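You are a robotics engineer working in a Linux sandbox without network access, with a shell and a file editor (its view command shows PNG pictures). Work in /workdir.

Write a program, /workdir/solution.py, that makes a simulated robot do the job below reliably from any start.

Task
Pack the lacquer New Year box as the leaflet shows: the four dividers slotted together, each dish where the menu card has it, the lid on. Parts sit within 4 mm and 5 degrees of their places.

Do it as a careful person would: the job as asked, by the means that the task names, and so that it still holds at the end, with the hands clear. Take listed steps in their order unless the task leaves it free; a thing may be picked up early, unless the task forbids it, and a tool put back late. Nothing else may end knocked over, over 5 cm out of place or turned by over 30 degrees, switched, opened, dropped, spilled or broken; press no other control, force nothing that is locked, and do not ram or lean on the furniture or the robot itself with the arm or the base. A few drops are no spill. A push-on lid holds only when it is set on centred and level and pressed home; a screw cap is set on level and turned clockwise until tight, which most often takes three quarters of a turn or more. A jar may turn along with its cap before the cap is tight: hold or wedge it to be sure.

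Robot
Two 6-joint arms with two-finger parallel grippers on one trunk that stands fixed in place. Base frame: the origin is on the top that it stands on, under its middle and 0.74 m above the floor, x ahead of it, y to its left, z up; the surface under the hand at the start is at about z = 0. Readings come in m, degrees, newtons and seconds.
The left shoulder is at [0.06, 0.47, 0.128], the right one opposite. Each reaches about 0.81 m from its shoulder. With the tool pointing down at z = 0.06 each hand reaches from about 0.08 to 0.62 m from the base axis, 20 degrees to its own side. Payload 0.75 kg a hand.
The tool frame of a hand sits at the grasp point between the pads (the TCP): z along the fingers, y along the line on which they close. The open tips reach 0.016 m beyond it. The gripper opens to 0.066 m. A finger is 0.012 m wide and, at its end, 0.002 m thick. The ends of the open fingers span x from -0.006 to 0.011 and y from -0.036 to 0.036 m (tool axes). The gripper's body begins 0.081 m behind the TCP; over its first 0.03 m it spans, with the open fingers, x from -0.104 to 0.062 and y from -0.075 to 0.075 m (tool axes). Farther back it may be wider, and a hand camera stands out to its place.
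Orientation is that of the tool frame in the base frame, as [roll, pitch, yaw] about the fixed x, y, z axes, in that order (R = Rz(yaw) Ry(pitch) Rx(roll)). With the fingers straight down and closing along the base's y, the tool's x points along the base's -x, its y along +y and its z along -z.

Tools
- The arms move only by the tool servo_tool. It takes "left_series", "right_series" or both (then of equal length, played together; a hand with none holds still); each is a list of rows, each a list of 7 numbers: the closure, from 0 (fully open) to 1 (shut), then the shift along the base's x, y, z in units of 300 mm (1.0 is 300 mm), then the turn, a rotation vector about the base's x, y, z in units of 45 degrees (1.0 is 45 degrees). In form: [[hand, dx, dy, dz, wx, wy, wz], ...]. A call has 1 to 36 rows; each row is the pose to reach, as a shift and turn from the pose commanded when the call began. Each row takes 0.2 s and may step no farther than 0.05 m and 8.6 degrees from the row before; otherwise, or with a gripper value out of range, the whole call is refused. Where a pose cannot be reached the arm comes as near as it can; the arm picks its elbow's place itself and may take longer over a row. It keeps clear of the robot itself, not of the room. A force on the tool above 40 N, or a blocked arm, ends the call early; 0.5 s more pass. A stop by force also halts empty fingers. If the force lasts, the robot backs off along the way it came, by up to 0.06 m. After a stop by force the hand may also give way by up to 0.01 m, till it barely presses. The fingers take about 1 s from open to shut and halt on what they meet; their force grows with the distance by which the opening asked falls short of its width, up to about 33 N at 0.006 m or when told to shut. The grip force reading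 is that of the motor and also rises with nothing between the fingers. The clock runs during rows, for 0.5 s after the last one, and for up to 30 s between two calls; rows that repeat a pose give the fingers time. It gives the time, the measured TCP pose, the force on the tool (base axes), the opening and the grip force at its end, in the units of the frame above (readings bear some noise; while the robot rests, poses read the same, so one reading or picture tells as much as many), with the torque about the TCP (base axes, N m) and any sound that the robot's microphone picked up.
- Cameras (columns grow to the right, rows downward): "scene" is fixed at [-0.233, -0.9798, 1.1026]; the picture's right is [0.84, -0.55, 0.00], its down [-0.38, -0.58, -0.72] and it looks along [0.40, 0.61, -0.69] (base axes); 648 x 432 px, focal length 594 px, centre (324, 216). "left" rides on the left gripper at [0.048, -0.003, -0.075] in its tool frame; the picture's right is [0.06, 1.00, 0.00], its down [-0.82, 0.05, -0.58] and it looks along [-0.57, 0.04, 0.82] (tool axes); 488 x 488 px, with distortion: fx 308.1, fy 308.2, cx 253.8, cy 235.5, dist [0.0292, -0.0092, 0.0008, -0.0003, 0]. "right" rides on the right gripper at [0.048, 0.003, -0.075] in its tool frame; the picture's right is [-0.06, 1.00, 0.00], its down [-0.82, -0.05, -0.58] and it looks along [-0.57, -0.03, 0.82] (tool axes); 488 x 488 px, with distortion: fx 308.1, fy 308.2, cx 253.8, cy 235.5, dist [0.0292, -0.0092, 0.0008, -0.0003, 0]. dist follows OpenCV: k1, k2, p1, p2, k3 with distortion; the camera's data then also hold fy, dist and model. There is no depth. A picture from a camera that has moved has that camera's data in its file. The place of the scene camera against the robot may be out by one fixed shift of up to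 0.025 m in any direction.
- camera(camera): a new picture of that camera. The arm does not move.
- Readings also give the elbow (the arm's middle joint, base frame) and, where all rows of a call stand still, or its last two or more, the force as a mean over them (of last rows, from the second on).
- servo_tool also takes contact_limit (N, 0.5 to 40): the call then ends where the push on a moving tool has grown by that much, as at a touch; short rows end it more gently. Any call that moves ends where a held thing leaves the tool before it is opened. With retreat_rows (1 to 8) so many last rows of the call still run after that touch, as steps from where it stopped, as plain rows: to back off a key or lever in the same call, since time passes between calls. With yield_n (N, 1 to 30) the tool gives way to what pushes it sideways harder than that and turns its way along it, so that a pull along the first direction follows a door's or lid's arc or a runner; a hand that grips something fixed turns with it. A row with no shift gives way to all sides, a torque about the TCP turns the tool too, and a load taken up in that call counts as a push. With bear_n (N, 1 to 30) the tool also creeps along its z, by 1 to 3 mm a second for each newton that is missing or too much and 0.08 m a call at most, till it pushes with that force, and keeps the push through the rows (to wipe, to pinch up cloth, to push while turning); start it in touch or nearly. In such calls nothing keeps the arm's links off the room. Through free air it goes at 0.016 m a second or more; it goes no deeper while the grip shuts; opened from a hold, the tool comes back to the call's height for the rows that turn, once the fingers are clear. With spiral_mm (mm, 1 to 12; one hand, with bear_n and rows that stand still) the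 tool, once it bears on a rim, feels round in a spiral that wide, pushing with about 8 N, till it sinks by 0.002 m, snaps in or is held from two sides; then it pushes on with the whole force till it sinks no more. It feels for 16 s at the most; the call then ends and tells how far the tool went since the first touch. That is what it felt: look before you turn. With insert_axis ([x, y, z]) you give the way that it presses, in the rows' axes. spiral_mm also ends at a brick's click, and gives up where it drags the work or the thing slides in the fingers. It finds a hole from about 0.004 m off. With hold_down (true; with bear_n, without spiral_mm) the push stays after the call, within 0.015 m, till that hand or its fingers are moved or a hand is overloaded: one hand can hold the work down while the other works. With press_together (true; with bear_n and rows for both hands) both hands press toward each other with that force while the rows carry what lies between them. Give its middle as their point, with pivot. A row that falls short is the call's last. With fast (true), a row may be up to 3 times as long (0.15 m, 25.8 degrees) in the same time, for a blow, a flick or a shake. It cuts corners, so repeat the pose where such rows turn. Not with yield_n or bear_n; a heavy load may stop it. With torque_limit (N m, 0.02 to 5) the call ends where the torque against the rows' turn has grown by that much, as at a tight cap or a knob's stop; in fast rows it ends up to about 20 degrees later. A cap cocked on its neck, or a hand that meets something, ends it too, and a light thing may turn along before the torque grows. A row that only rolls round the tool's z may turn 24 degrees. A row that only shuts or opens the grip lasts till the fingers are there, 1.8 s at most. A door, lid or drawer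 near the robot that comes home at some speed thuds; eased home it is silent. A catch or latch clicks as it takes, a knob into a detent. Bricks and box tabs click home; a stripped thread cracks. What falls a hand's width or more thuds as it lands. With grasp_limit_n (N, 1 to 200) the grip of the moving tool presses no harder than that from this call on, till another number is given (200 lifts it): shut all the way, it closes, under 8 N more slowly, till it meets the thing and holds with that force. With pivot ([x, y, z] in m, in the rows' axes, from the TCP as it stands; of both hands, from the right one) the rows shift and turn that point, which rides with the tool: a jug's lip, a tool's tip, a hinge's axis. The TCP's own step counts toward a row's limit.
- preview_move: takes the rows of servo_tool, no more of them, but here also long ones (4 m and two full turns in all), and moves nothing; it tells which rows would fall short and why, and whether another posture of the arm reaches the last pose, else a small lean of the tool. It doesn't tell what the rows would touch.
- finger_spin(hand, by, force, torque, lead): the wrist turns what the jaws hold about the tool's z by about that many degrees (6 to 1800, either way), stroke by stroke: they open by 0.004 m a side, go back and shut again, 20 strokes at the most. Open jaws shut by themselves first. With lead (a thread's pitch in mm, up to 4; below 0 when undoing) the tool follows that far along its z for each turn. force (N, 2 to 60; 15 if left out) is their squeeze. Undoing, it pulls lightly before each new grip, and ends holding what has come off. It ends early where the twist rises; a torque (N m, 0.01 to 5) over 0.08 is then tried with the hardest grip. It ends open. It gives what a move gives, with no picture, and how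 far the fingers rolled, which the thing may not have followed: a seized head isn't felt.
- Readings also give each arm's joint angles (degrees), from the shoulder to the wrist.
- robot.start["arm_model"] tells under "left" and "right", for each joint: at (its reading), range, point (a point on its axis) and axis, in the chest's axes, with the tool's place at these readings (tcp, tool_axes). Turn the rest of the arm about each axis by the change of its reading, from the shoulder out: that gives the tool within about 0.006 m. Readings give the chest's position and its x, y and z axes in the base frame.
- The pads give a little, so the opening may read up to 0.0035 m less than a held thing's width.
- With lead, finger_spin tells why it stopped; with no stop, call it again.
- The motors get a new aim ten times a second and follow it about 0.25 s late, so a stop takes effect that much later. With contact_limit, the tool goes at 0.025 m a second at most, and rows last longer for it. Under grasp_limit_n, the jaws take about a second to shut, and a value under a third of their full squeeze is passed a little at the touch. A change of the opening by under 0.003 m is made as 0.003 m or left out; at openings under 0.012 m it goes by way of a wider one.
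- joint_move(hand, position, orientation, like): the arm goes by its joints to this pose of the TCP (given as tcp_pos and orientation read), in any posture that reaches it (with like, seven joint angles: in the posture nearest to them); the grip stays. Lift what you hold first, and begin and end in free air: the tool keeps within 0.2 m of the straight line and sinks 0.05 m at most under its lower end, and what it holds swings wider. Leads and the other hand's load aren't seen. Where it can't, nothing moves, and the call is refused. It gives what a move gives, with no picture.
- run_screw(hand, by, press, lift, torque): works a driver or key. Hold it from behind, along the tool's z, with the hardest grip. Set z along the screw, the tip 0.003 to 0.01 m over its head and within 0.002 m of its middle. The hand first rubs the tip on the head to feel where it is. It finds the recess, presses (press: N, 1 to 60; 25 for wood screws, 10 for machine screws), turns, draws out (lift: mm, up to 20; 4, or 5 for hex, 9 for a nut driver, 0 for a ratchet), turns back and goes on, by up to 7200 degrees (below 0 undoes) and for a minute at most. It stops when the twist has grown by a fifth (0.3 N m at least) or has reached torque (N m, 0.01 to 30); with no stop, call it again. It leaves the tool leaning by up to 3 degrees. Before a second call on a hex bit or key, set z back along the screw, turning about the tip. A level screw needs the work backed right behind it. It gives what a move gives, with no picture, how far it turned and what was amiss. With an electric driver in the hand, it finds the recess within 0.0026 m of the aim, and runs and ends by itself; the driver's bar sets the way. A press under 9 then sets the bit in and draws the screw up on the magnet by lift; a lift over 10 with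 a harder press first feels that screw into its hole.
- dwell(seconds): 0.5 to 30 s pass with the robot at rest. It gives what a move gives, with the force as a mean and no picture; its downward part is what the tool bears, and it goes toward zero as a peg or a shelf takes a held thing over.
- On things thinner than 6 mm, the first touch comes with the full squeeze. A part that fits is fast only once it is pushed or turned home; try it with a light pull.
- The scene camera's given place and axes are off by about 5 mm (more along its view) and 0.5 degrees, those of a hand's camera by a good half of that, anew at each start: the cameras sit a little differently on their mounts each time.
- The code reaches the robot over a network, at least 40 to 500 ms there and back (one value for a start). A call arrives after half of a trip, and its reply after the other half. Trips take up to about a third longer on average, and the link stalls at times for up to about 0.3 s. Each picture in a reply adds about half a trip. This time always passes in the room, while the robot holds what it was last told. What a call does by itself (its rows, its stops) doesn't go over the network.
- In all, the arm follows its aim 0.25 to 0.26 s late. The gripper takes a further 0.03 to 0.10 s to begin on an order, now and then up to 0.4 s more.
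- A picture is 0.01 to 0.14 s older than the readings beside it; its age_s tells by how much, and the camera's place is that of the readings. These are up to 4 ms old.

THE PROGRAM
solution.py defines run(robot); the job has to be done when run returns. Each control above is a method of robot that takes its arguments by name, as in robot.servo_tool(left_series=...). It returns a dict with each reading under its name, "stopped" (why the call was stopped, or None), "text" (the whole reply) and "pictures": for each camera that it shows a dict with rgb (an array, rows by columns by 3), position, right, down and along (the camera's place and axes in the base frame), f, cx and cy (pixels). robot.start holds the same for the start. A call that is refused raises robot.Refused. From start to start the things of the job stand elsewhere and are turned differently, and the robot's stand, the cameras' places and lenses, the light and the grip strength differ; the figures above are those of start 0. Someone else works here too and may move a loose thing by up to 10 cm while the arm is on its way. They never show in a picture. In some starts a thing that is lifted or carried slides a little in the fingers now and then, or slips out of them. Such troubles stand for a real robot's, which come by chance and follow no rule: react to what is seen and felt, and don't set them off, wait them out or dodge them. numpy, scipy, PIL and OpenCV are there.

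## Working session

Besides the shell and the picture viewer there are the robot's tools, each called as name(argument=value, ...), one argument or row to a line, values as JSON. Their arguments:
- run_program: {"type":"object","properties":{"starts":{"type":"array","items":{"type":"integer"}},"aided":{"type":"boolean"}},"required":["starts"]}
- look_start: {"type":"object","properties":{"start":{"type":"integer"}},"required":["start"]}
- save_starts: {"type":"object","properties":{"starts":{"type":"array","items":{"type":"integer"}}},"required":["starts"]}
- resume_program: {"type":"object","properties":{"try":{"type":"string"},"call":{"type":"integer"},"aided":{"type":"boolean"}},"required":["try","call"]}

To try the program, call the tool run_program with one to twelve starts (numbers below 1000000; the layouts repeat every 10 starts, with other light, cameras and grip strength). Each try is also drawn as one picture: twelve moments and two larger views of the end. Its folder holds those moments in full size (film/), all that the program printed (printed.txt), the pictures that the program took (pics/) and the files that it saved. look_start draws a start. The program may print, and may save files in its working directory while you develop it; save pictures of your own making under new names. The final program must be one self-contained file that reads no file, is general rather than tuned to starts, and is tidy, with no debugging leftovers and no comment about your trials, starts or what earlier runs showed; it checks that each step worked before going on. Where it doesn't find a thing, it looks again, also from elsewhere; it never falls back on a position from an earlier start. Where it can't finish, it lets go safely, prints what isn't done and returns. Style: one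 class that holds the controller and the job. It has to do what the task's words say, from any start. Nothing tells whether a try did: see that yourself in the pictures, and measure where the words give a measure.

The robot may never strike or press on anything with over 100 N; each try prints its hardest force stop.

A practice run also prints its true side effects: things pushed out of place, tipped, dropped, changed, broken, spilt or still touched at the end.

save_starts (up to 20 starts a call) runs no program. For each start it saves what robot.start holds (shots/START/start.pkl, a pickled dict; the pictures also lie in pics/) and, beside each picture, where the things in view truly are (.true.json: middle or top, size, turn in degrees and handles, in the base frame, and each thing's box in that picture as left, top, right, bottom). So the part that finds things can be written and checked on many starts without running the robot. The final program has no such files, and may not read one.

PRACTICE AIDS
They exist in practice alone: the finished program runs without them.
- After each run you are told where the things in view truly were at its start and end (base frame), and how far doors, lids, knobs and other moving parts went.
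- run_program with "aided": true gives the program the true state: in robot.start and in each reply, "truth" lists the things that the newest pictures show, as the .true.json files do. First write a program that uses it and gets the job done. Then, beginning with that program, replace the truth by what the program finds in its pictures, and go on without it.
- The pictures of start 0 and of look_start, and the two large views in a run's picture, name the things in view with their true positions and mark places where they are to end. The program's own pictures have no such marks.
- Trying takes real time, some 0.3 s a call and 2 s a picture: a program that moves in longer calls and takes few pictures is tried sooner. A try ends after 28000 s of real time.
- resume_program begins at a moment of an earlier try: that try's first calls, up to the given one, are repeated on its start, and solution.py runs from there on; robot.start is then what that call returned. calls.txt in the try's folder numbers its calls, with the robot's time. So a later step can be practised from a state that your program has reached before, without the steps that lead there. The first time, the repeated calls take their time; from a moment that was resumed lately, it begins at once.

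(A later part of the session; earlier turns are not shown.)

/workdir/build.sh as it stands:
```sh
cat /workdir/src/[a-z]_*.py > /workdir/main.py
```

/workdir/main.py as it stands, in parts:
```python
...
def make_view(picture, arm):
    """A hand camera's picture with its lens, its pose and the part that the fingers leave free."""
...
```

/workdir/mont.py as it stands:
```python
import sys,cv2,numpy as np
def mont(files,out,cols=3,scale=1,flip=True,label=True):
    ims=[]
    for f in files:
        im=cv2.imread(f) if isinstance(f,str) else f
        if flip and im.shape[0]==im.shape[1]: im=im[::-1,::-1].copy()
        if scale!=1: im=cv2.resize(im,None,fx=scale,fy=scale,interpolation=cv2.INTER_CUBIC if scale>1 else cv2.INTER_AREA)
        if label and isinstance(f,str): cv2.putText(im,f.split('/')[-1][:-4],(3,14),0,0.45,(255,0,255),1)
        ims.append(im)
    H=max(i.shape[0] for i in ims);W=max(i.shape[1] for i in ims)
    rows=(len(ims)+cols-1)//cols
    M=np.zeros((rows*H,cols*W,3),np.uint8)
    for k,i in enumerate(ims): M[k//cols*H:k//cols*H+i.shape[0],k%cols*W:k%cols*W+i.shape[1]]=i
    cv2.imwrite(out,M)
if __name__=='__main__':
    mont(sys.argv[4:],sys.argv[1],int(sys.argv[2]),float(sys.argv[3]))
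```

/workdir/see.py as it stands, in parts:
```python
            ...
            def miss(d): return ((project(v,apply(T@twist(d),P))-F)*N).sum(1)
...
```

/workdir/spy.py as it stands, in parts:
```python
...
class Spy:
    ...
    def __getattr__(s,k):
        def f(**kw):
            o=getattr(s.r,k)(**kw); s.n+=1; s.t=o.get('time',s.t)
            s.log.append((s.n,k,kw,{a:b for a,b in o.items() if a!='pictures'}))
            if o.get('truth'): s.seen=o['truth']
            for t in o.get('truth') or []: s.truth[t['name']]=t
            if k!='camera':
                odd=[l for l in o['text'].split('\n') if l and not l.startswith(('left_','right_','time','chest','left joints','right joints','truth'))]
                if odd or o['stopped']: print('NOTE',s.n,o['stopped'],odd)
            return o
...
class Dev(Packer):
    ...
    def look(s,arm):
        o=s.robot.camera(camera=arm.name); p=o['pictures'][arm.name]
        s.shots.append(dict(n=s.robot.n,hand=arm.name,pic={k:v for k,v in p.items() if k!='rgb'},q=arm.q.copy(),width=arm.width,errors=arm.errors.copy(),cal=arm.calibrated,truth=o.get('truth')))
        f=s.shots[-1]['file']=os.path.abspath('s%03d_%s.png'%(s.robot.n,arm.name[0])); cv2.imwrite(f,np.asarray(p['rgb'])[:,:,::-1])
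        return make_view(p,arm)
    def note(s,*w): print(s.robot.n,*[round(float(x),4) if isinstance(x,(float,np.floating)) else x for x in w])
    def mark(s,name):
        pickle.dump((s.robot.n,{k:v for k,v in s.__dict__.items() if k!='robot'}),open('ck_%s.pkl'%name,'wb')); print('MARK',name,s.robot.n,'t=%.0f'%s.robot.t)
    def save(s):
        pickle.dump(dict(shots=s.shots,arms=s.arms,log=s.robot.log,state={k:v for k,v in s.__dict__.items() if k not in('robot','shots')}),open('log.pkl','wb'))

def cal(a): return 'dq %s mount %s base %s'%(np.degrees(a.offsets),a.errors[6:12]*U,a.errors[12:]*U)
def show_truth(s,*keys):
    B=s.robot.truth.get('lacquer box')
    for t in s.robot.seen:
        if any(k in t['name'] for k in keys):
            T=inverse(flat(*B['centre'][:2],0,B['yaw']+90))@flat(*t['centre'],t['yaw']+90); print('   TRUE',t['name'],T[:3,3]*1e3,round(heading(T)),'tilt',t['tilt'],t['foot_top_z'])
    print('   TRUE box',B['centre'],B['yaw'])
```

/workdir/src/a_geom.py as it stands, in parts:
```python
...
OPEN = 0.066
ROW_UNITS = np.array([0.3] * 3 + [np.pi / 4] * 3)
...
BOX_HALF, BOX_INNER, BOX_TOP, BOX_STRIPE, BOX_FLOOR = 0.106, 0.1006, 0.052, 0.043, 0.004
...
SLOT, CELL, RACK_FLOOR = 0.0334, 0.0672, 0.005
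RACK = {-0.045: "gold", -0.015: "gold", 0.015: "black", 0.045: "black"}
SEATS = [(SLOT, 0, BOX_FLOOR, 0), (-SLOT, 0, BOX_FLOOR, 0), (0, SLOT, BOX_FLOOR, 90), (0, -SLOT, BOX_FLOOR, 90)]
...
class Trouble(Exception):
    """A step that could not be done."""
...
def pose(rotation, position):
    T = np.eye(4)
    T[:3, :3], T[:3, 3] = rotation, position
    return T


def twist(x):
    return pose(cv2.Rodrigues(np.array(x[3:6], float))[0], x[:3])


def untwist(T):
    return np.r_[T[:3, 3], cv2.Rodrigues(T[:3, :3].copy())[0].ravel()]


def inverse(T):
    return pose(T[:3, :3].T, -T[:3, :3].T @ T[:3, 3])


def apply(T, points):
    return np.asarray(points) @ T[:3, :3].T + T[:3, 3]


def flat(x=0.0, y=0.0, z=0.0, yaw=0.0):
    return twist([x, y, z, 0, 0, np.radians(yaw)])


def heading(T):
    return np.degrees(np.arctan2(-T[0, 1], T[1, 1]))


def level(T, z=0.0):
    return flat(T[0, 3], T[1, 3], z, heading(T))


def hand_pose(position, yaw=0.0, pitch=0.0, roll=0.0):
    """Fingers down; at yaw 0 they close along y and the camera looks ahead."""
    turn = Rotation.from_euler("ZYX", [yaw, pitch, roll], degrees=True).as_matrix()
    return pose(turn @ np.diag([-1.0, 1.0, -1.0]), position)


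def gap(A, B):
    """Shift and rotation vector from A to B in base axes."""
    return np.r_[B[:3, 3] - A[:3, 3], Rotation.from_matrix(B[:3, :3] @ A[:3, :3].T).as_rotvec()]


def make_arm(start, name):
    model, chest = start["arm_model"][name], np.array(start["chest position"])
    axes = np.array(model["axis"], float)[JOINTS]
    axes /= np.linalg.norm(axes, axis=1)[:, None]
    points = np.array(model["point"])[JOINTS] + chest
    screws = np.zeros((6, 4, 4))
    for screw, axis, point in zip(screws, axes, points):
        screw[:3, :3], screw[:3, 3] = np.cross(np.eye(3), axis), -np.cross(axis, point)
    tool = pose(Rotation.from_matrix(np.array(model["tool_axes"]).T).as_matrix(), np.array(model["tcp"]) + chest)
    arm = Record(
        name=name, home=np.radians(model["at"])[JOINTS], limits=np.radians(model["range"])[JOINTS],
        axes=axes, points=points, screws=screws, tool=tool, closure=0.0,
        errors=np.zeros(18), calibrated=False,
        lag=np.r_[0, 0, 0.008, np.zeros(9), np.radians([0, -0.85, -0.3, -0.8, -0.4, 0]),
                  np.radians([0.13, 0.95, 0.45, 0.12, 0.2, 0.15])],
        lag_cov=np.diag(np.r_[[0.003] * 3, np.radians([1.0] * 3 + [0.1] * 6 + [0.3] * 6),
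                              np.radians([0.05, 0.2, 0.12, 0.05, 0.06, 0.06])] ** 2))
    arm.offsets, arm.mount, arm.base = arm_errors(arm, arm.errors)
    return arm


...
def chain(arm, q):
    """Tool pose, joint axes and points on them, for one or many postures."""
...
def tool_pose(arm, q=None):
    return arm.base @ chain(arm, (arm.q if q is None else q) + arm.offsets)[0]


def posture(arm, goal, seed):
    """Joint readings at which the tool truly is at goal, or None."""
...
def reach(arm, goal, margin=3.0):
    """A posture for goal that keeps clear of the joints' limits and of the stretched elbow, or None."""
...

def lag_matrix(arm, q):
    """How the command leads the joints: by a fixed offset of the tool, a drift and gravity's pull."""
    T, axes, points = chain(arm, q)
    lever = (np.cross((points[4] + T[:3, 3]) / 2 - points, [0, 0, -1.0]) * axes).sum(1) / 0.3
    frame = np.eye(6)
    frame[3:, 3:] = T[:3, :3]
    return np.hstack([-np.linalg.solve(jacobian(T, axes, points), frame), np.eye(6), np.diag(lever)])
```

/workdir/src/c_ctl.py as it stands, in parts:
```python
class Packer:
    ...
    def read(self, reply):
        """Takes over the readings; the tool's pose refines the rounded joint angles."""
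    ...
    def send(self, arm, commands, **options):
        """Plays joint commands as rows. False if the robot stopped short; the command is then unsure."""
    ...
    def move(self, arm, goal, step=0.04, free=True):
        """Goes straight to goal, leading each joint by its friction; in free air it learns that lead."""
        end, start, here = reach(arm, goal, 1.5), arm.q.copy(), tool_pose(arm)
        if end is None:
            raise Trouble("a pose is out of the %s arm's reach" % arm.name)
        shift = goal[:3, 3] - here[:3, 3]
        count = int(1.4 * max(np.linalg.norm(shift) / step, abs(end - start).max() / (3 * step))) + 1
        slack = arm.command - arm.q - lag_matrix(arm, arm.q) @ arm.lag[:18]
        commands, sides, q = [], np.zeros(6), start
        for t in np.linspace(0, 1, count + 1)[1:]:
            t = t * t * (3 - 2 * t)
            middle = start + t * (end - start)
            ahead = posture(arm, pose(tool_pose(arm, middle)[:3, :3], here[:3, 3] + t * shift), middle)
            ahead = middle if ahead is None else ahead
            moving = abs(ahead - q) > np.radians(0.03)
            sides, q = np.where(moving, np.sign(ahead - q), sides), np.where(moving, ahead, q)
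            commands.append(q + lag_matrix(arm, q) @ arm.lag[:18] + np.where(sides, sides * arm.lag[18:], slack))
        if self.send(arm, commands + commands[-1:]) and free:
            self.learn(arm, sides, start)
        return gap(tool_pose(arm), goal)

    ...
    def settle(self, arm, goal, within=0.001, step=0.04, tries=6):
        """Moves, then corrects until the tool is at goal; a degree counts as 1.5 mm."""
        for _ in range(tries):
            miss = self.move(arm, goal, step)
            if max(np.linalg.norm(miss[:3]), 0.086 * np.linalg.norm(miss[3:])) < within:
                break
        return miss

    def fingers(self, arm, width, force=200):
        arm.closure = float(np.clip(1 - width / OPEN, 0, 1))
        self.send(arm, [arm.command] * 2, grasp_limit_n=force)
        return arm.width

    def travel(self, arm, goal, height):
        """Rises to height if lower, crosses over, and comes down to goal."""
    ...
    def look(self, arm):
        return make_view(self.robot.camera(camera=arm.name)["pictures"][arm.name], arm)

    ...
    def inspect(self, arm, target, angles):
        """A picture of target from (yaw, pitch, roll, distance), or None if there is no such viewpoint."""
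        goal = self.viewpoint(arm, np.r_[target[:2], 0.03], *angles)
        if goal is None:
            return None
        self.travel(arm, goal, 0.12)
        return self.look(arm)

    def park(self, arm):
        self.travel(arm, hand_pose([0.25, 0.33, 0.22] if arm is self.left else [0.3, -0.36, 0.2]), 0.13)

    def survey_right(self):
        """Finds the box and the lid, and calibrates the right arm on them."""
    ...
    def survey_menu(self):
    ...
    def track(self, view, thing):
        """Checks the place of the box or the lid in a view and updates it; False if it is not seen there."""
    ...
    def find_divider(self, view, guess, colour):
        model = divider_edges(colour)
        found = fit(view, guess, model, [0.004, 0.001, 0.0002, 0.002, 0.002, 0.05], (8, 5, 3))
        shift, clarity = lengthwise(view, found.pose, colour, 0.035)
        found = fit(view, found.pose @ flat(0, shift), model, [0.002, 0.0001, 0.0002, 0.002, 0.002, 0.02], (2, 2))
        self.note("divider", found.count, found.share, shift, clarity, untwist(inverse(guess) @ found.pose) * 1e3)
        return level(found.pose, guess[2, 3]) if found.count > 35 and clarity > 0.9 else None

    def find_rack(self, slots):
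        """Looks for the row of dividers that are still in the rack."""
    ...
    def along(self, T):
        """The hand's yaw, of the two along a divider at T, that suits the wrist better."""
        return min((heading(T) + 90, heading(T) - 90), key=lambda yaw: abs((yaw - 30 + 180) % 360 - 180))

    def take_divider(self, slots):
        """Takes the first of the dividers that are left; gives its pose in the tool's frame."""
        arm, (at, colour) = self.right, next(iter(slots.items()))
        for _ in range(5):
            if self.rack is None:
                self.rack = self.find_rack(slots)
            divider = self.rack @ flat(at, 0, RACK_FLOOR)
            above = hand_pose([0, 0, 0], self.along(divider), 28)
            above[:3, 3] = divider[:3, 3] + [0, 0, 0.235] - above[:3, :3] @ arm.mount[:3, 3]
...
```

View /workdir/v/a.png

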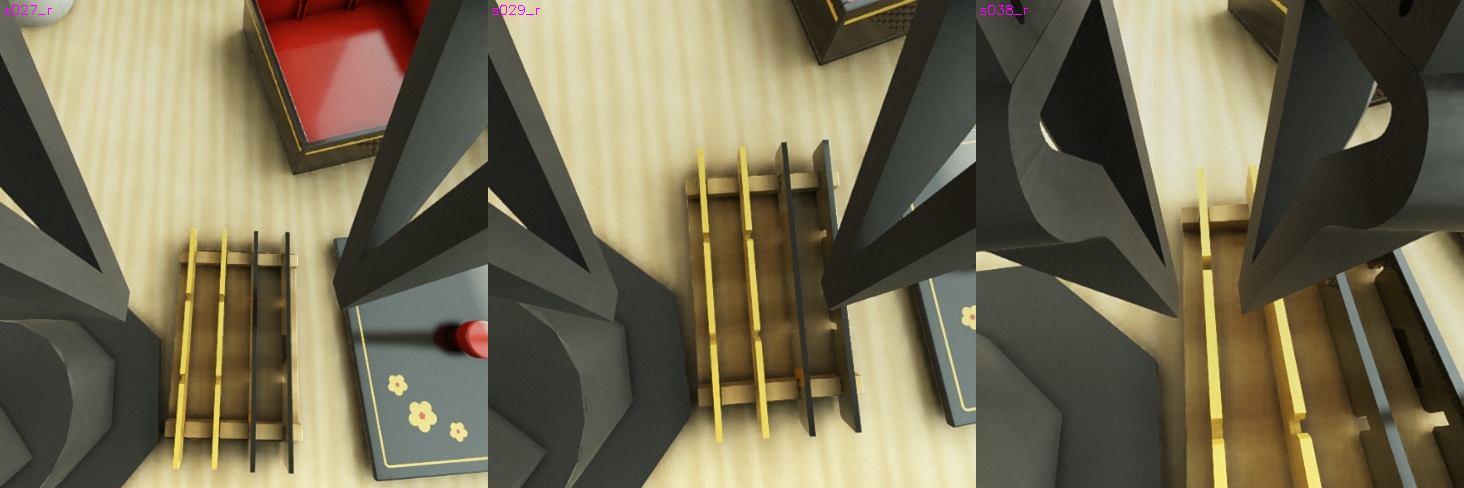

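```bash
cd /workdir; python3 - <<'E'
import re
p='src/a_geom.py'; s=open(p).read()
s=s.replace('''def level(T, z=0.0):''','''def wrap(angle):
    return (angle + 180) % 360 - 180


def level(T, z=0.0):''')
s=s.replace("tool=tool, closure=0.0,","tool=tool, closure=0.0, held=None, blocked=False,")
s=s.replace('''def lag_matrix(arm, q):''','''def route(arm, goal, end, shares):
    """Postures on the straight way to goal; a held thing only turns about the vertical through its middle."""
    here, centre = tool_pose(arm), np.zeros(3) if arm.held is None else arm.held[:3, 3]
    wound = np.degrees((end - arm.q)[[0, 5]] @ arm.axes[[0, 5], 2])
    turn = wound + wrap(heading(goal) - heading(here) - wound)
    rest = gap(here, flat(yaw=-turn) @ goal)[3:]
    for t in shares:
        middle = arm.q + t * (end - arm.q)
        T = tool_pose(arm, middle) if arm.held is None else flat(yaw=t * turn) @ twist(np.r_[0, 0, 0, t * rest]) @ here
        T[:3, 3] = (1 - t) * apply(here, centre) + t * apply(goal, centre) - T[:3, :3] @ centre
        q = posture(arm, T, middle)
        yield middle if q is None else q


def lag_matrix(arm, q):''')
open(p,'w').write(s)
p='src/c_ctl.py'; s=open(p).read()
s=s.replace('''        for t in np.linspace(0, 1, count + 1)[1:]:
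            t = t * t * (3 - 2 * t)
            middle = start + t * (end - start)
            ahead = posture(arm, pose(tool_pose(arm, middle)[:3, :3], here[:3, 3] + t * shift), middle)
            ahead = middle if ahead is None else ahead
''','''        shares = np.linspace(0, 1, count + 1)[1:]
        for ahead in route(arm, goal, end, shares ** 2 * (3 - 2 * shares)):
''')
s=s.replace('''        if self.send(arm, commands + commands[-1:]) and free:
''','''        arm.blocked = not self.send(arm, commands + commands[-1:])
        if free and not arm.blocked:
''')
s=s.replace('''            if max(np.linalg.norm(miss[:3]), 0.086''','''            if arm.blocked or max(np.linalg.norm(miss[:3]), 0.086''')
s=s.replace('''    def fingers(self''','''    def is_clear(self, arm, goal):
        """Whether the arm can come down to goal without meeting the robot itself, with a little room to spare."""
        inward = arm.points[0, :2] - goal[:2, 3]
        q = reach(arm, flat(*0.003 * inward / np.linalg.norm(inward)) @ goal)
        if q is None:
            return False
        base, middle, last = chain(arm, [arm.command, (arm.q + q) / 2, q + lag_matrix(arm, q) @ arm.lag[:18]])[0]
        rows = [[arm.closure, *(gap(base, T) / ROW_UNITS).tolist()]
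                for T in (flat(z=0.06) @ middle, flat(z=0.1) @ last, last)]
        return "short" not in self.robot.preview_move(**{arm.name + "_series": rows})["text"]

    def fingers(self''')
i=s.index('    def take_divider')
s=s[:i]+'''    def divider_grip(self, divider):
        """A grip in the middle or, next to the arm's own foot, a leaning one toward the end that stands free."""
        arm = self.right
        if (divider[:2, 3] - arm.points[0, :2]) @ divider[:2, 1] < 0:
            divider = divider @ flat(yaw=180)
        for offset, lean in ((0, 0), (0.015, 15), (0.03, 20), (0.045, 15), (0.045, 30), (0.055, 15), (0.055, 30),
                             (0.062, 30), (0.069, 30), (0.076, 30)):
            for end in (divider, divider @ flat(yaw=180)):
                yaw = heading(end) - 90 if offset else self.along(divider)
                point = apply(end, [0, offset, 0.018 if offset > 0.05 else 0.014])
                grip = hand_pose(point, yaw, -lean) @ flat(-0.004, 0, -0.008)
                clear = self.is_clear(arm, grip)
                self.note("try", offset, lean, yaw, clear)
                if clear:
                    return grip
        raise Trouble("a divider stands too near the arm's foot")

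    def take_divider(self, slots):
        """Takes the first of the dividers that are left."""
        arm, (at, colour) = self.right, next(iter(slots.items()))
        for _ in range(3):
            if self.rack is None:
                self.rack = self.find_rack(slots)
            divider = self.rack @ flat(at, 0, RACK_FLOOR)
            above = hand_pose([0, 0, 0], self.along(divider), 28)
            above[:3, 3] = divider[:3, 3] + [0, 0, 0.235] - above[:3, :3] @ arm.mount[:3, 3]
            self.travel(arm, above, 0.12)
            divider = self.find_divider(self.look(arm), divider, colour)
            if divider is None:
                self.rack = None
                continue
            self.rack = divider @ flat(-at, 0, -RACK_FLOOR)
            self.fingers(arm, 0.018)
            grip = self.divider_grip(divider)
            self.move(arm, flat(z=0.08) @ grip)
            self.settle(arm, flat(z=0.025) @ grip)
            again = self.find_divider(self.look(arm), divider, colour)
            self.note("grip", self.settle(arm, grip, 0.0008, 0.01) * 1e3)
            held = inverse(tool_pose(arm)) @ divider
            held[1, 3] = 0
            width = self.fingers(arm, 0)
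            self.note("width", width)
            arm.held = held
            self.move(arm, flat(z=0.025) @ grip, 0.01)
            self.move(arm, flat(z=0.08) @ grip)
            if arm.width > 0.0015:
                return
            arm.held = None
            self.fingers(arm, OPEN)
        raise Trouble("a %s divider could not be taken" % colour)

    def relax(self, arm):
        """Takes the strain off the joints where they are."""
        self.send(arm, [arm.q + lag_matrix(arm, arm.q) @ arm.lag[:18]] * 2)

    def set_divider(self, seat):
        """Lowers a held divider into the box askew, so that its ends clear the walls, then squares and seats it."""
        arm, held = self.right, self.right.held
        if abs(wrap(heading(self.box @ seat @ inverse(held)) - 45)) > 90:
            seat = seat @ flat(yaw=180)

        def goal(height, askew=0.0):
            return self.box @ seat @ flat(z=height, yaw=askew) @ inverse(held)

        outline = apply(inverse(held), [[x, 0, 0.016 - h] for h in np.arange(0, 0.09, 0.002)
                                        for x in (-0.36 * h, 0.0095 + 0.2 * h)])
        over = outline[abs(outline[:, 1]) > BOX_INNER - 0.003, 2]
        lowest = BOX_TOP + 0.002 - BOX_FLOOR - over.min() if len(over) else -1
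        self.note("lowest", lowest)
        self.travel(arm, goal(0.075, 15), 0.095)
        view = self.look(arm)
        before = self.box
        found = self.track(view, "box")
        self.note("box", found and (found.count, found.share), untwist(inverse(before) @ self.box) * 1e3)
        self.note("hover", self.settle(arm, goal(0.055, 15)) * 1e3)
        self.note("low", self.settle(arm, goal(0.03, 15), 0.0007, 0.01) * 1e3)
        self.note("square", self.move(arm, goal(0.029), 0.01, free=False) * 1e3)
        self.note("square", self.move(arm, goal(0.028), 0.01, free=False) * 1e3)
        self.look(arm)
        for height in (0.018, 0.008, -0.003, -0.008):
            self.note("down", height, self.move(arm, goal(max(height, lowest)), 0.005, free=False) * 1e3)
        self.note("seated", untwist(inverse(self.box @ seat) @ tool_pose(arm) @ held) * 1e3)
        self.look(arm)
        self.relax(arm)
        self.fingers(arm, 0.016)
        arm.held = None
        self.move(arm, flat(z=0.08) @ tool_pose(arm), 0.02)
        self.fingers(arm, OPEN)

    def note(self, *what):
        pass
'''
open(p,'w').write(s)
p='spy.py'; s=open(p).read()
s=s.replace("if k!='camera':","if k not in('camera','preview_move'):")
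s=s.replace("        return make_view(p,arm)","        if getattr(s,'tell',None): show_truth(s,*s.tell)\n        return make_view(p,arm)")
s=s.replace("""    for t in s.robot.seen:
        if any(k in t['name'] for k in keys):
            T=inverse(flat(*B['centre'][:2],0,B['yaw']+90))@flat(*t['centre'],t['yaw']+90); print(""","""    for t in s.robot.seen if B else ():
        if any(k in t['name'] for k in keys):
            T=inverse(flat(*B['centre'][:2],0,B['yaw']+90))@flat(*t['centre'],t['yaw']+90)
            if abs(T[:2,3]).max()<.13 or t['foot_top_z'][0]>.007 or t['tilt']: print(""")
s=s.replace("    print('   TRUE box',B['centre'],B['yaw'])\n","")
open(p,'w').write(s)
E
sh build.sh
cat > solution.py <<'E'
import sys; sys.path.insert(0,'/workdir')
from spy import *
def job(s):
    s.park(s.left); print(s.survey_right(),cal(s.right)); s.survey_menu(); print(s.menu); s.mark('survey')
    slots=dict(RACK); s.tell=['divider']
    for k,seat in enumerate(SEATS):
        s.take_divider(slots); slots.pop(next(iter(slots))); s.look(s.right); s.mark('held%d'%k)
        s.set_divider(flat(*seat))
        v=s.inspect(s.right,s.box[:2,3],(heading(s.box)+45,5,0,.24)); b=s.box; s.track(v,'box'); print('box moved',untwist(inverse(b)@s.box)*U); s.mark('div%d'%k)
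def run(robot):
    sys.stdout=open('out.txt','w',buffering=1); s=Dev(robot)
    try: job(s)
    finally: s.save()
E
```

```text
(no output)
```

run_program(
  starts=[22],
  aided=true,
)

```text
start 22: the program ran to its end; ended at 287 s after 213 calls; force stops 0; side effects: none; picture: runs/013_start22/film.png
truly, at the start (base frame, m): lacquer box middle [0.387, -0.134, 0.026], turned -78.0 degrees; gold divider middle [0.188, -0.426, 0.017], turned -95.0 degrees; black divider middle [0.248, -0.431, 0.017], turned -95.0 degrees; gold divider middle [0.218, -0.429, 0.017], turned -95.0 degrees; black divider middle [0.278, -0.434, 0.017], turned -95.0 degrees; bean dish middle [0.34, 0.034, 0.019], turned -101.0 degrees; chestnut dish middle [0.25, 0.229, 0.019], turned -88.0 degrees; pea dish middle [0.448, 0.12, 0.019], turned -26.0 degrees; fish cake dish middle [0.213, 0.04, 0.019], turned 4.0 degrees; prawn dish middle [0.423, 0.214, 0.019], turned 81.0 degrees; omelette dish middle [0.18, 0.113, 0.019], turned 77.0 degrees; kelp dish middle [0.48, 0.041, 0.019], turned 141.0 degrees; lotus root dish middle [0.341, 0.214, 0.019], turned -145.0 degrees; roe dish middle [0.318, 0.119, 0.019], turned -142.0 degrees; lacquer lid middle [0.445, -0.441, 0.018], turned -89.0 degrees; leaflet middle [0.641, -0.054, 0.133], turned -91.0 degrees
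truly, at the end (base frame, m): lacquer box middle [0.387, -0.134, 0.026], turned -78.0 degrees; gold divider middle [0.421, -0.126, 0.018], turned 102.0 degrees; black divider middle [0.38, -0.1, 0.018], turned -168.0 degrees; gold divider middle [0.354, -0.14, 0.018], turned -78.0 degrees; black divider middle [0.394, -0.167, 0.018], turned -168.0 degrees; bean dish middle [0.34, 0.034, 0.019], turned -101.0 degrees; chestnut dish middle [0.25, 0.229, 0.019], turned -88.0 degrees; pea dish middle [0.448, 0.12, 0.019], turned -26.0 degrees; fish cake dish middle [0.213, 0.04, 0.019], turned 4.0 degrees; prawn dish middle [0.423, 0.214, 0.019], turned 81.0 degrees; omelette dish middle [0.18, 0.113, 0.019], turned 77.0 degrees; kelp dish middle [0.48, 0.041, 0.019], turned 141.0 degrees; lotus root dish middle [0.341, 0.214, 0.019], turned -145.0 degrees; roe dish middle [0.318, 0.119, 0.019], turned -142.0 degrees; lacquer lid middle [0.445, -0.441, 0.018], turned -89.0 degrees; spinner nut middle [0.237, 0.45, 0.013], turned -90.0 degrees
```

```bash
cd /workdir; cut -c1-200 runs/013*/out.txt | head -150
```

```text
[2.78 3.5  1.73 3.52 1.74 4.64 1.77 1.11 1.95 1.48 3.46] dq [-0.    0.31 -0.37 -0.77 -1.32 -6.52] mount [-1.13 -0.49  2.85  0.24  0.13 -0.03] base [-0.   -0.    1.31  0.   -0.06 -0.  ]
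['kelp', 'lotus root', 'roe', 'fish cake', 'prawn', 'omelette', 'bean', 'chestnut', 'pea']
MARK survey 25 t=48
27 rack 0.6279 [ 0.24 -0.43] -6.0
29 divider 67 0.8375 -0.0015 1.9483 [-0.65 -1.5   0.01 -0.   -0.   20.2 ]
31 try 0 0 85.1574 False
32 try 0 0 85.1574 False
33 try 0.015 15 -94.8426 False
34 try 0.015 15 85.1574 False
35 try 0.03 20 -94.8426 False
36 try 0.03 20 85.1574 False
37 try 0.045 15 -94.8426 True
42 divider 43 0.5658 -0.001 0.8323 [ 0.23 -1.    0.05  0.07  0.02 -0.73]
46 grip [ 0.08 -0.28  0.04 -1.03 -3.23 -2.61]
47 width 0.0033
   TRUE gold divider [-255.36 -244.24   98.  ] -17 tilt 1 [0.085, 0.111]
MARK held0 50 t=78
50 lowest -1
   TRUE gold divider [35.48 -1.41 90.  ] -166 tilt 1 [0.077, 0.104]
53 box False [0. 0. 0. 0. 0. 0.]
59 hover [ 0.08  0.08  0.62  1.29 -2.    3.9 ]
65 low [-0.04 -0.14  0.43 -0.   -0.7   4.18]
66 square [-0.67 -0.17  2.19 -0.59  3.36 -0.33]
67 square [-1.33 -0.5  -0.99  0.5   3.46  1.51]
   TRUE gold divider [34.71 -0.22 46.  ] -180 tilt 0 [0.033, 0.058]
69 down 0.018 [ 0.14 -0.21 -0.53  0.99  4.03  1.96]
70 down 0.008 [-0.36  0.14 -0.26  0.12  3.53  1.12]
71 down -0.003 [-0.57  0.16 -3.89 -2.83  3.43  0.76]
72 down -0.008 [-0.63  0.17 -8.73 -8.79  8.03  0.26]
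72 seated [-0.81  0.14  1.03 -6.92  9.69 -0.26]
   TRUE gold divider [33.53 -0.99 18.  ] -180 tilt 0 [0.006, 0.03]
   TRUE gold divider [33.73 -0.01 18.  ] -180 tilt 0 [0.006, 0.03]
box moved [ 0.22 -0.25  0.    0.    0.    0.06]
MARK div0 80 t=122
   TRUE gold divider [33.73 -0.01 18.  ] -180 tilt 0 [0.006, 0.03]
82 divider 68 0.85 -0.0002 1.8599 [ 0.2  -0.25  0.01 -0.01  0.   -1.03]
84 try 0 0 85.0981 True
   TRUE gold divider [33.73 -0.01 18.  ] -180 tilt 0 [0.006, 0.03]
92 divider 39 0.6724 0.001 1.7717 [-0.01  1.    0.04 -0.   -0.02 -2.02]
94 grip [ 0.43 -0.63  0.07 -0.08  5.73  4.2 ]
95 width 0.0033
   TRUE gold divider [33.73 -0.01 18.  ] -180 tilt 0 [0.006, 0.03]
   TRUE gold divider [-226.64 -253.42   97.  ] -17 tilt 0 [0.085, 0.109]
MARK held1 98 t=144
98 lowest -1
   TRUE gold divider [33.73 -0.01 18.  ] -180 tilt 0 [0.006, 0.03]
   TRUE gold divider [-32.96  -1.17  91.  ] 15 tilt 0 [0.079, 0.103]
100 box False [0. 0. 0. 0. 0. 0.]
104 hover [ 0.27 -0.53  0.42  1.09  1.12 -3.09]
110 low [ 1.16  0.38  0.44  5.53 -1.59  3.72]
111 square [-1.01 -1.08 -0.95 -1.02  2.27 -3.57]
112 square [-0.87 -0.36 -0.68 -0.83  2.    1.19]
   TRUE gold divider [33.73 -0.01 18.  ] -180 tilt 0 [0.006, 0.03]
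   TRUE gold divider [-32.76  -0.19  45.  ] 0 tilt 0 [0.033, 0.058]
114 down 0.018 [ 0.33 -0.78 -3.08 -4.76  2.1   1.74]
115 down 0.008 [ 0.38 -0.16 -1.96 -5.73  1.18 -1.76]
116 down -0.003 [ 0.33 -0.38 -3.89 -5.03  0.08 -0.96]
117 down -0.008 [ 0.14 -0.46 -8.95 -5.89  1.47 -1.1 ]
117 seated [ 0.02  0.6   0.93  5.46 -2.67  1.1 ]
   TRUE gold divider [34.71 -0.22 18.  ] -180 tilt 0 [0.006, 0.03]
   TRUE gold divider [-33.73   0.01  18.  ] 0 tilt 0 [0.006, 0.03]
   TRUE gold divider [34.71 -0.22 18.  ] -180 tilt 0 [0.006, 0.03]
   TRUE gold divider [-33.73   0.01  18.  ] 0 tilt 0 [0.006, 0.03]
box moved [ 0.5   0.01  0.    0.    0.   -0.01]
MARK div1 125 t=177
   TRUE gold divider [34.71 -0.22 18.  ] -180 tilt 0 [0.006, 0.03]
   TRUE gold divider [-33.73   0.01  18.  ] 0 tilt 0 [0.006, 0.03]
127 divider 63 0.7875 -0.0002 1.7077 [-0.64 -0.25 -0.   -0.   -0.   -2.59]
129 try 0 0 84.95 True
   TRUE gold divider [34.71 -0.22 18.  ] -180 tilt 0 [0.006, 0.03]
   TRUE gold divider [-33.73   0.01  18.  ] 0 tilt 0 [0.006, 0.03]
137 divider 48 0.8276 0.002 0.9022 [ 0.07  2.   -0.   -0.03  0.   -0.09]
139 grip [ 0.44 -0.5  -0.2  -0.68  2.44  0.11]
140 width 0.0033
   TRUE gold divider [34.71 -0.22 18.  ] -180 tilt 0 [0.006, 0.03]
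   TRUE black divider [-197.92 -262.59   96.  ] -17 tilt 0 [0.083, 0.108]
   TRUE gold divider [-33.73   0.01  18.  ] 0 tilt 0 [0.006, 0.03]
MARK held2 143 t=198
143 lowest -1
   TRUE gold divider [34.71 -0.22 18.  ] -180 tilt 0 [0.006, 0.03]
   TRUE black divider [-0.4  31.78 93.  ] -75 tilt 0 [0.081, 0.105]
   TRUE gold divider [-33.73   0.01  18.  ] 0 tilt 0 [0.006, 0.03]
145 box False [0. 0. 0. 0. 0. 0.]
148 hover [-0.16  0.28  0.77  5.19 -2.89 -0.32]
154 low [-0.75  0.17  1.38  1.51  0.04 -0.44]
155 square [ 0.87  0.    2.21 -0.48 -3.72 -1.78]
156 square [ 0.44  0.39  0.93  1.11 -1.52  4.77]
   TRUE gold divider [34.71 -0.22 18.  ] -180 tilt 0 [0.006, 0.03]
   TRUE black divider [-0.19 32.76 43.  ] -90 tilt 0 [0.03, 0.055]
   TRUE gold divider [-33.73   0.01  18.  ] 0 tilt 0 [0.006, 0.03]
158 down 0.018 [-0.08 -0.16 -0.09 -1.21  0.52  4.64]
159 down 0.008 [-0.03 -0.33 -0.29 -2.71 -0.24  5.82]
160 down -0.003 [ 0.31 -0.11 -5.33 -6.31  2.8   5.67]
161 down -0.008 [  0.27  -0.18 -10.4  -10.07   7.03   4.49]
161 seated [-0.44 -0.03  2.36  8.98  8.38 -4.49]
   TRUE gold divider [34.71 -0.22 18.  ] -180 tilt 0 [0.006, 0.03]
   TRUE black divider [ 0.01 33.73 18.  ] -90 tilt 0 [0.006, 0.03]
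   TRUE gold divider [-33.73   0.01  18.  ] 0 tilt 0 [0.006, 0.03]
   TRUE gold divider [34.71 -0.22 18.  ] -180 tilt 0 [0.006, 0.03]
   TRUE black divider [ 0.01 33.73 18.  ] -90 tilt 0 [0.006, 0.03]
   TRUE gold divider [-33.73   0.01  18.  ] 0 tilt 0 [0.006, 0.03]
box moved [-0.29  0.37  0.    0.    0.    0.06]
MARK div2 169 t=232
   TRUE gold divider [34.71 -0.22 18.  ] -180 tilt 0 [0.006, 0.03]
   TRUE black divider [ 0.01 33.73 18.  ] -90 tilt 0 [0.006, 0.03]
   TRUE gold divider [-33.73   0.01  18.  ] 0 tilt 0 [0.006, 0.03]
171 divider 65 0.8125 -0.0002 1.7837 [ 0.06 -0.25 -0.   -0.01  0.   -0.61]
173 try 0 0 84.915 True
   TRUE gold divider [34.71 -0.22 18.  ] -180 tilt 0 [0.006, 0.03]
   TRUE black divider [ 0.01 33.73 18.  ] -90 tilt 0 [0.006, 0.03]
   TRUE gold divider [-33.73   0.01  18.  ] 0 tilt 0 [0.006, 0.03]
179 divider 49 0.8305 0.0015 0.9188 [-0.2   1.5  -0.01 -0.01  0.    0.39]
182 grip [-0.36  0.3  -0.39  3.42  2.1   4.27]
183 width 0.0033
   TRUE gold divider [34.71 -0.22 18.  ] -180 tilt 0 [0.006, 0.03]
   TRUE black divider [ 0.01 33.73 18.  ] -90 tilt 0 [0.006, 0.03]
   TRUE gold divider [-33.73   0.01  18.  ] 0 tilt 0 [0.006, 0.03]
   TRUE black divider [-170.74 -269.39   99.  ] -17 tilt 0 [0.086, 0.111]
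MARK held3 186 t=252
186 lowest -1
   TRUE gold divider [34.71 -0.22 18.  ] -180 tilt 0 [0.006, 0.03]
   TRUE black divider [ 0.01 33.73 18.  ] -90 tilt 0 [0.006, 0.03]
   TRUE gold divider [-33.73   0.01  18.  ] 0 tilt 0 [0.006, 0.03]
   TRUE black divider [ -1.97 -33.32  91.  ] -75 tilt 0 [0.079, 0.103]
188 box False [0. 0. 0. 0. 0. 0.]
194 hover [-0.43  0.31  0.8  -1.2  -1.    1.65]
198 low [-0.25  0.07 -0.36 -2.52 -3.54  1.24]
199 square [ 0.46  0.92  1.76 -3.64 -0.86  0.66]
200 square [ 1.16  0.08  0.66 -1.66  1.22  0.81]
   TRUE gold divider [34.71 -0.22 18.  ] -180 tilt 0 [0.006, 0.03]
   TRUE black divider [ 0.01 33.73 18.  ] -90 tilt 0 [0.006, 0.03]
   TRUE gold divider [-33.73   0.01  18.  ] 0 tilt 0 [0.006, 0.03]
   TRUE black divider [ -0.99 -33.53  44.  ] -90 tilt 0 [0.032, 0.056]
202 down 0.018 [-0.12  0.71 -1.95 -1.91  0.23 -0.97]
203 down 0.008 [-0.03 -0.58 -2.78 -3.42 -0.04 -2.46]
204 down -0.003 [-0.24 -0.32 -4.37 -4.5   3.67 -3.01]
205 down -0.008 [-0.27 -0.46 -9.35 -5.59  4.09 -2.83]
205 seated [-0.49  0.47  1.33  5.17  4.61  2.83]
   TRUE gold divider [34.92  0.76 18.  ] -180 tilt 0 [0.006, 0.03]
   TRUE black divider [ 0.22 34.71 18.  ] -90 tilt 3 [0.006, 0.03]
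   TRUE gold divider [-33.53   0.99  18.  ] 0 tilt 0 [0.006, 0.03]
   TRUE black divider [  1.17 -32.96  18.  ] -90 tilt 0 [0.006, 0.03]
   TRUE gold divider [34.92  0.76 18.  ] -180 tilt 0 [0.006, 0.03]
   TRUE black divider [ 0.22 34.71 18.  ] -90 tilt 3 [0.006, 0.03]
   TRUE gold divider [-33.53   0.99  18.  ] 0 tilt 0 [0.006, 0.03]
   TRUE black divider [ -0.01 -33.73  18.  ] -90 tilt 0 [0.006, 0.03]
box moved [ 0.23  0.03  0.    0.    0.   -0.06]
MARK div3 213 t=287
```

```bash
cd /workdir; ls runs/013_start22/*.png | tr '\n' ' '; D=runs/013_start22; python3 mont.py v/a.png 4 0.8 $D/s050_r.png $D/s053_r.png $D/s068_r.png $D/s080_r.png $D/s098_r.png $D/s145_r.png $D/s157_r.png $D/s213_r.png
```

```text
runs/013_start22/film.png runs/013_start22/s003_r.png runs/013_start22/s005_r.png runs/013_start22/s007_r.png runs/013_start22/s009_r.png runs/013_start22/s011_r.png runs/013_start22/s013_r.png runs/013_start22/s015_r.png runs/013_start22/s017_r.png runs/013_start22/s019_r.png runs/013_start22/s021_r.png runs/013_start22/s023_r.png runs/013_start22/s025_r.png runs/013_start22/s027_r.png runs/013_start22/s029_r.png runs/013_start22/s042_r.png runs/013_start22/s050_r.png runs/013_start22/s053_r.png runs/013_start22/s068_r.png runs/013_start22/s073_r.png runs/013_start22/s080_r.png runs/013_start22/s082_r.png runs/013_start22/s092_r.png runs/013_start22/s098_r.png runs/013_start22/s100_r.png runs/013_start22/s113_r.png runs/013_start22/s118_r.png runs/013_start22/s125_r.png runs/013_start22/s127_r.png runs/013_start22/s137_r.png runs/013_start22/s143_r.png runs/013_start22/s145_r.png runs/013_start22/s157_r.png runs/013_start22/s162_r.png runs/013_start22/s169_r.png runs/013_start22/s171_r.png runs/013_start22/s179_r.png runs/013_start22/s186_r.png runs/013_start22/s188_r.png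 runs/013_start22/s201_r.png runs/013_start22/s206_r.png runs/013_start22/s213_r.png 
```

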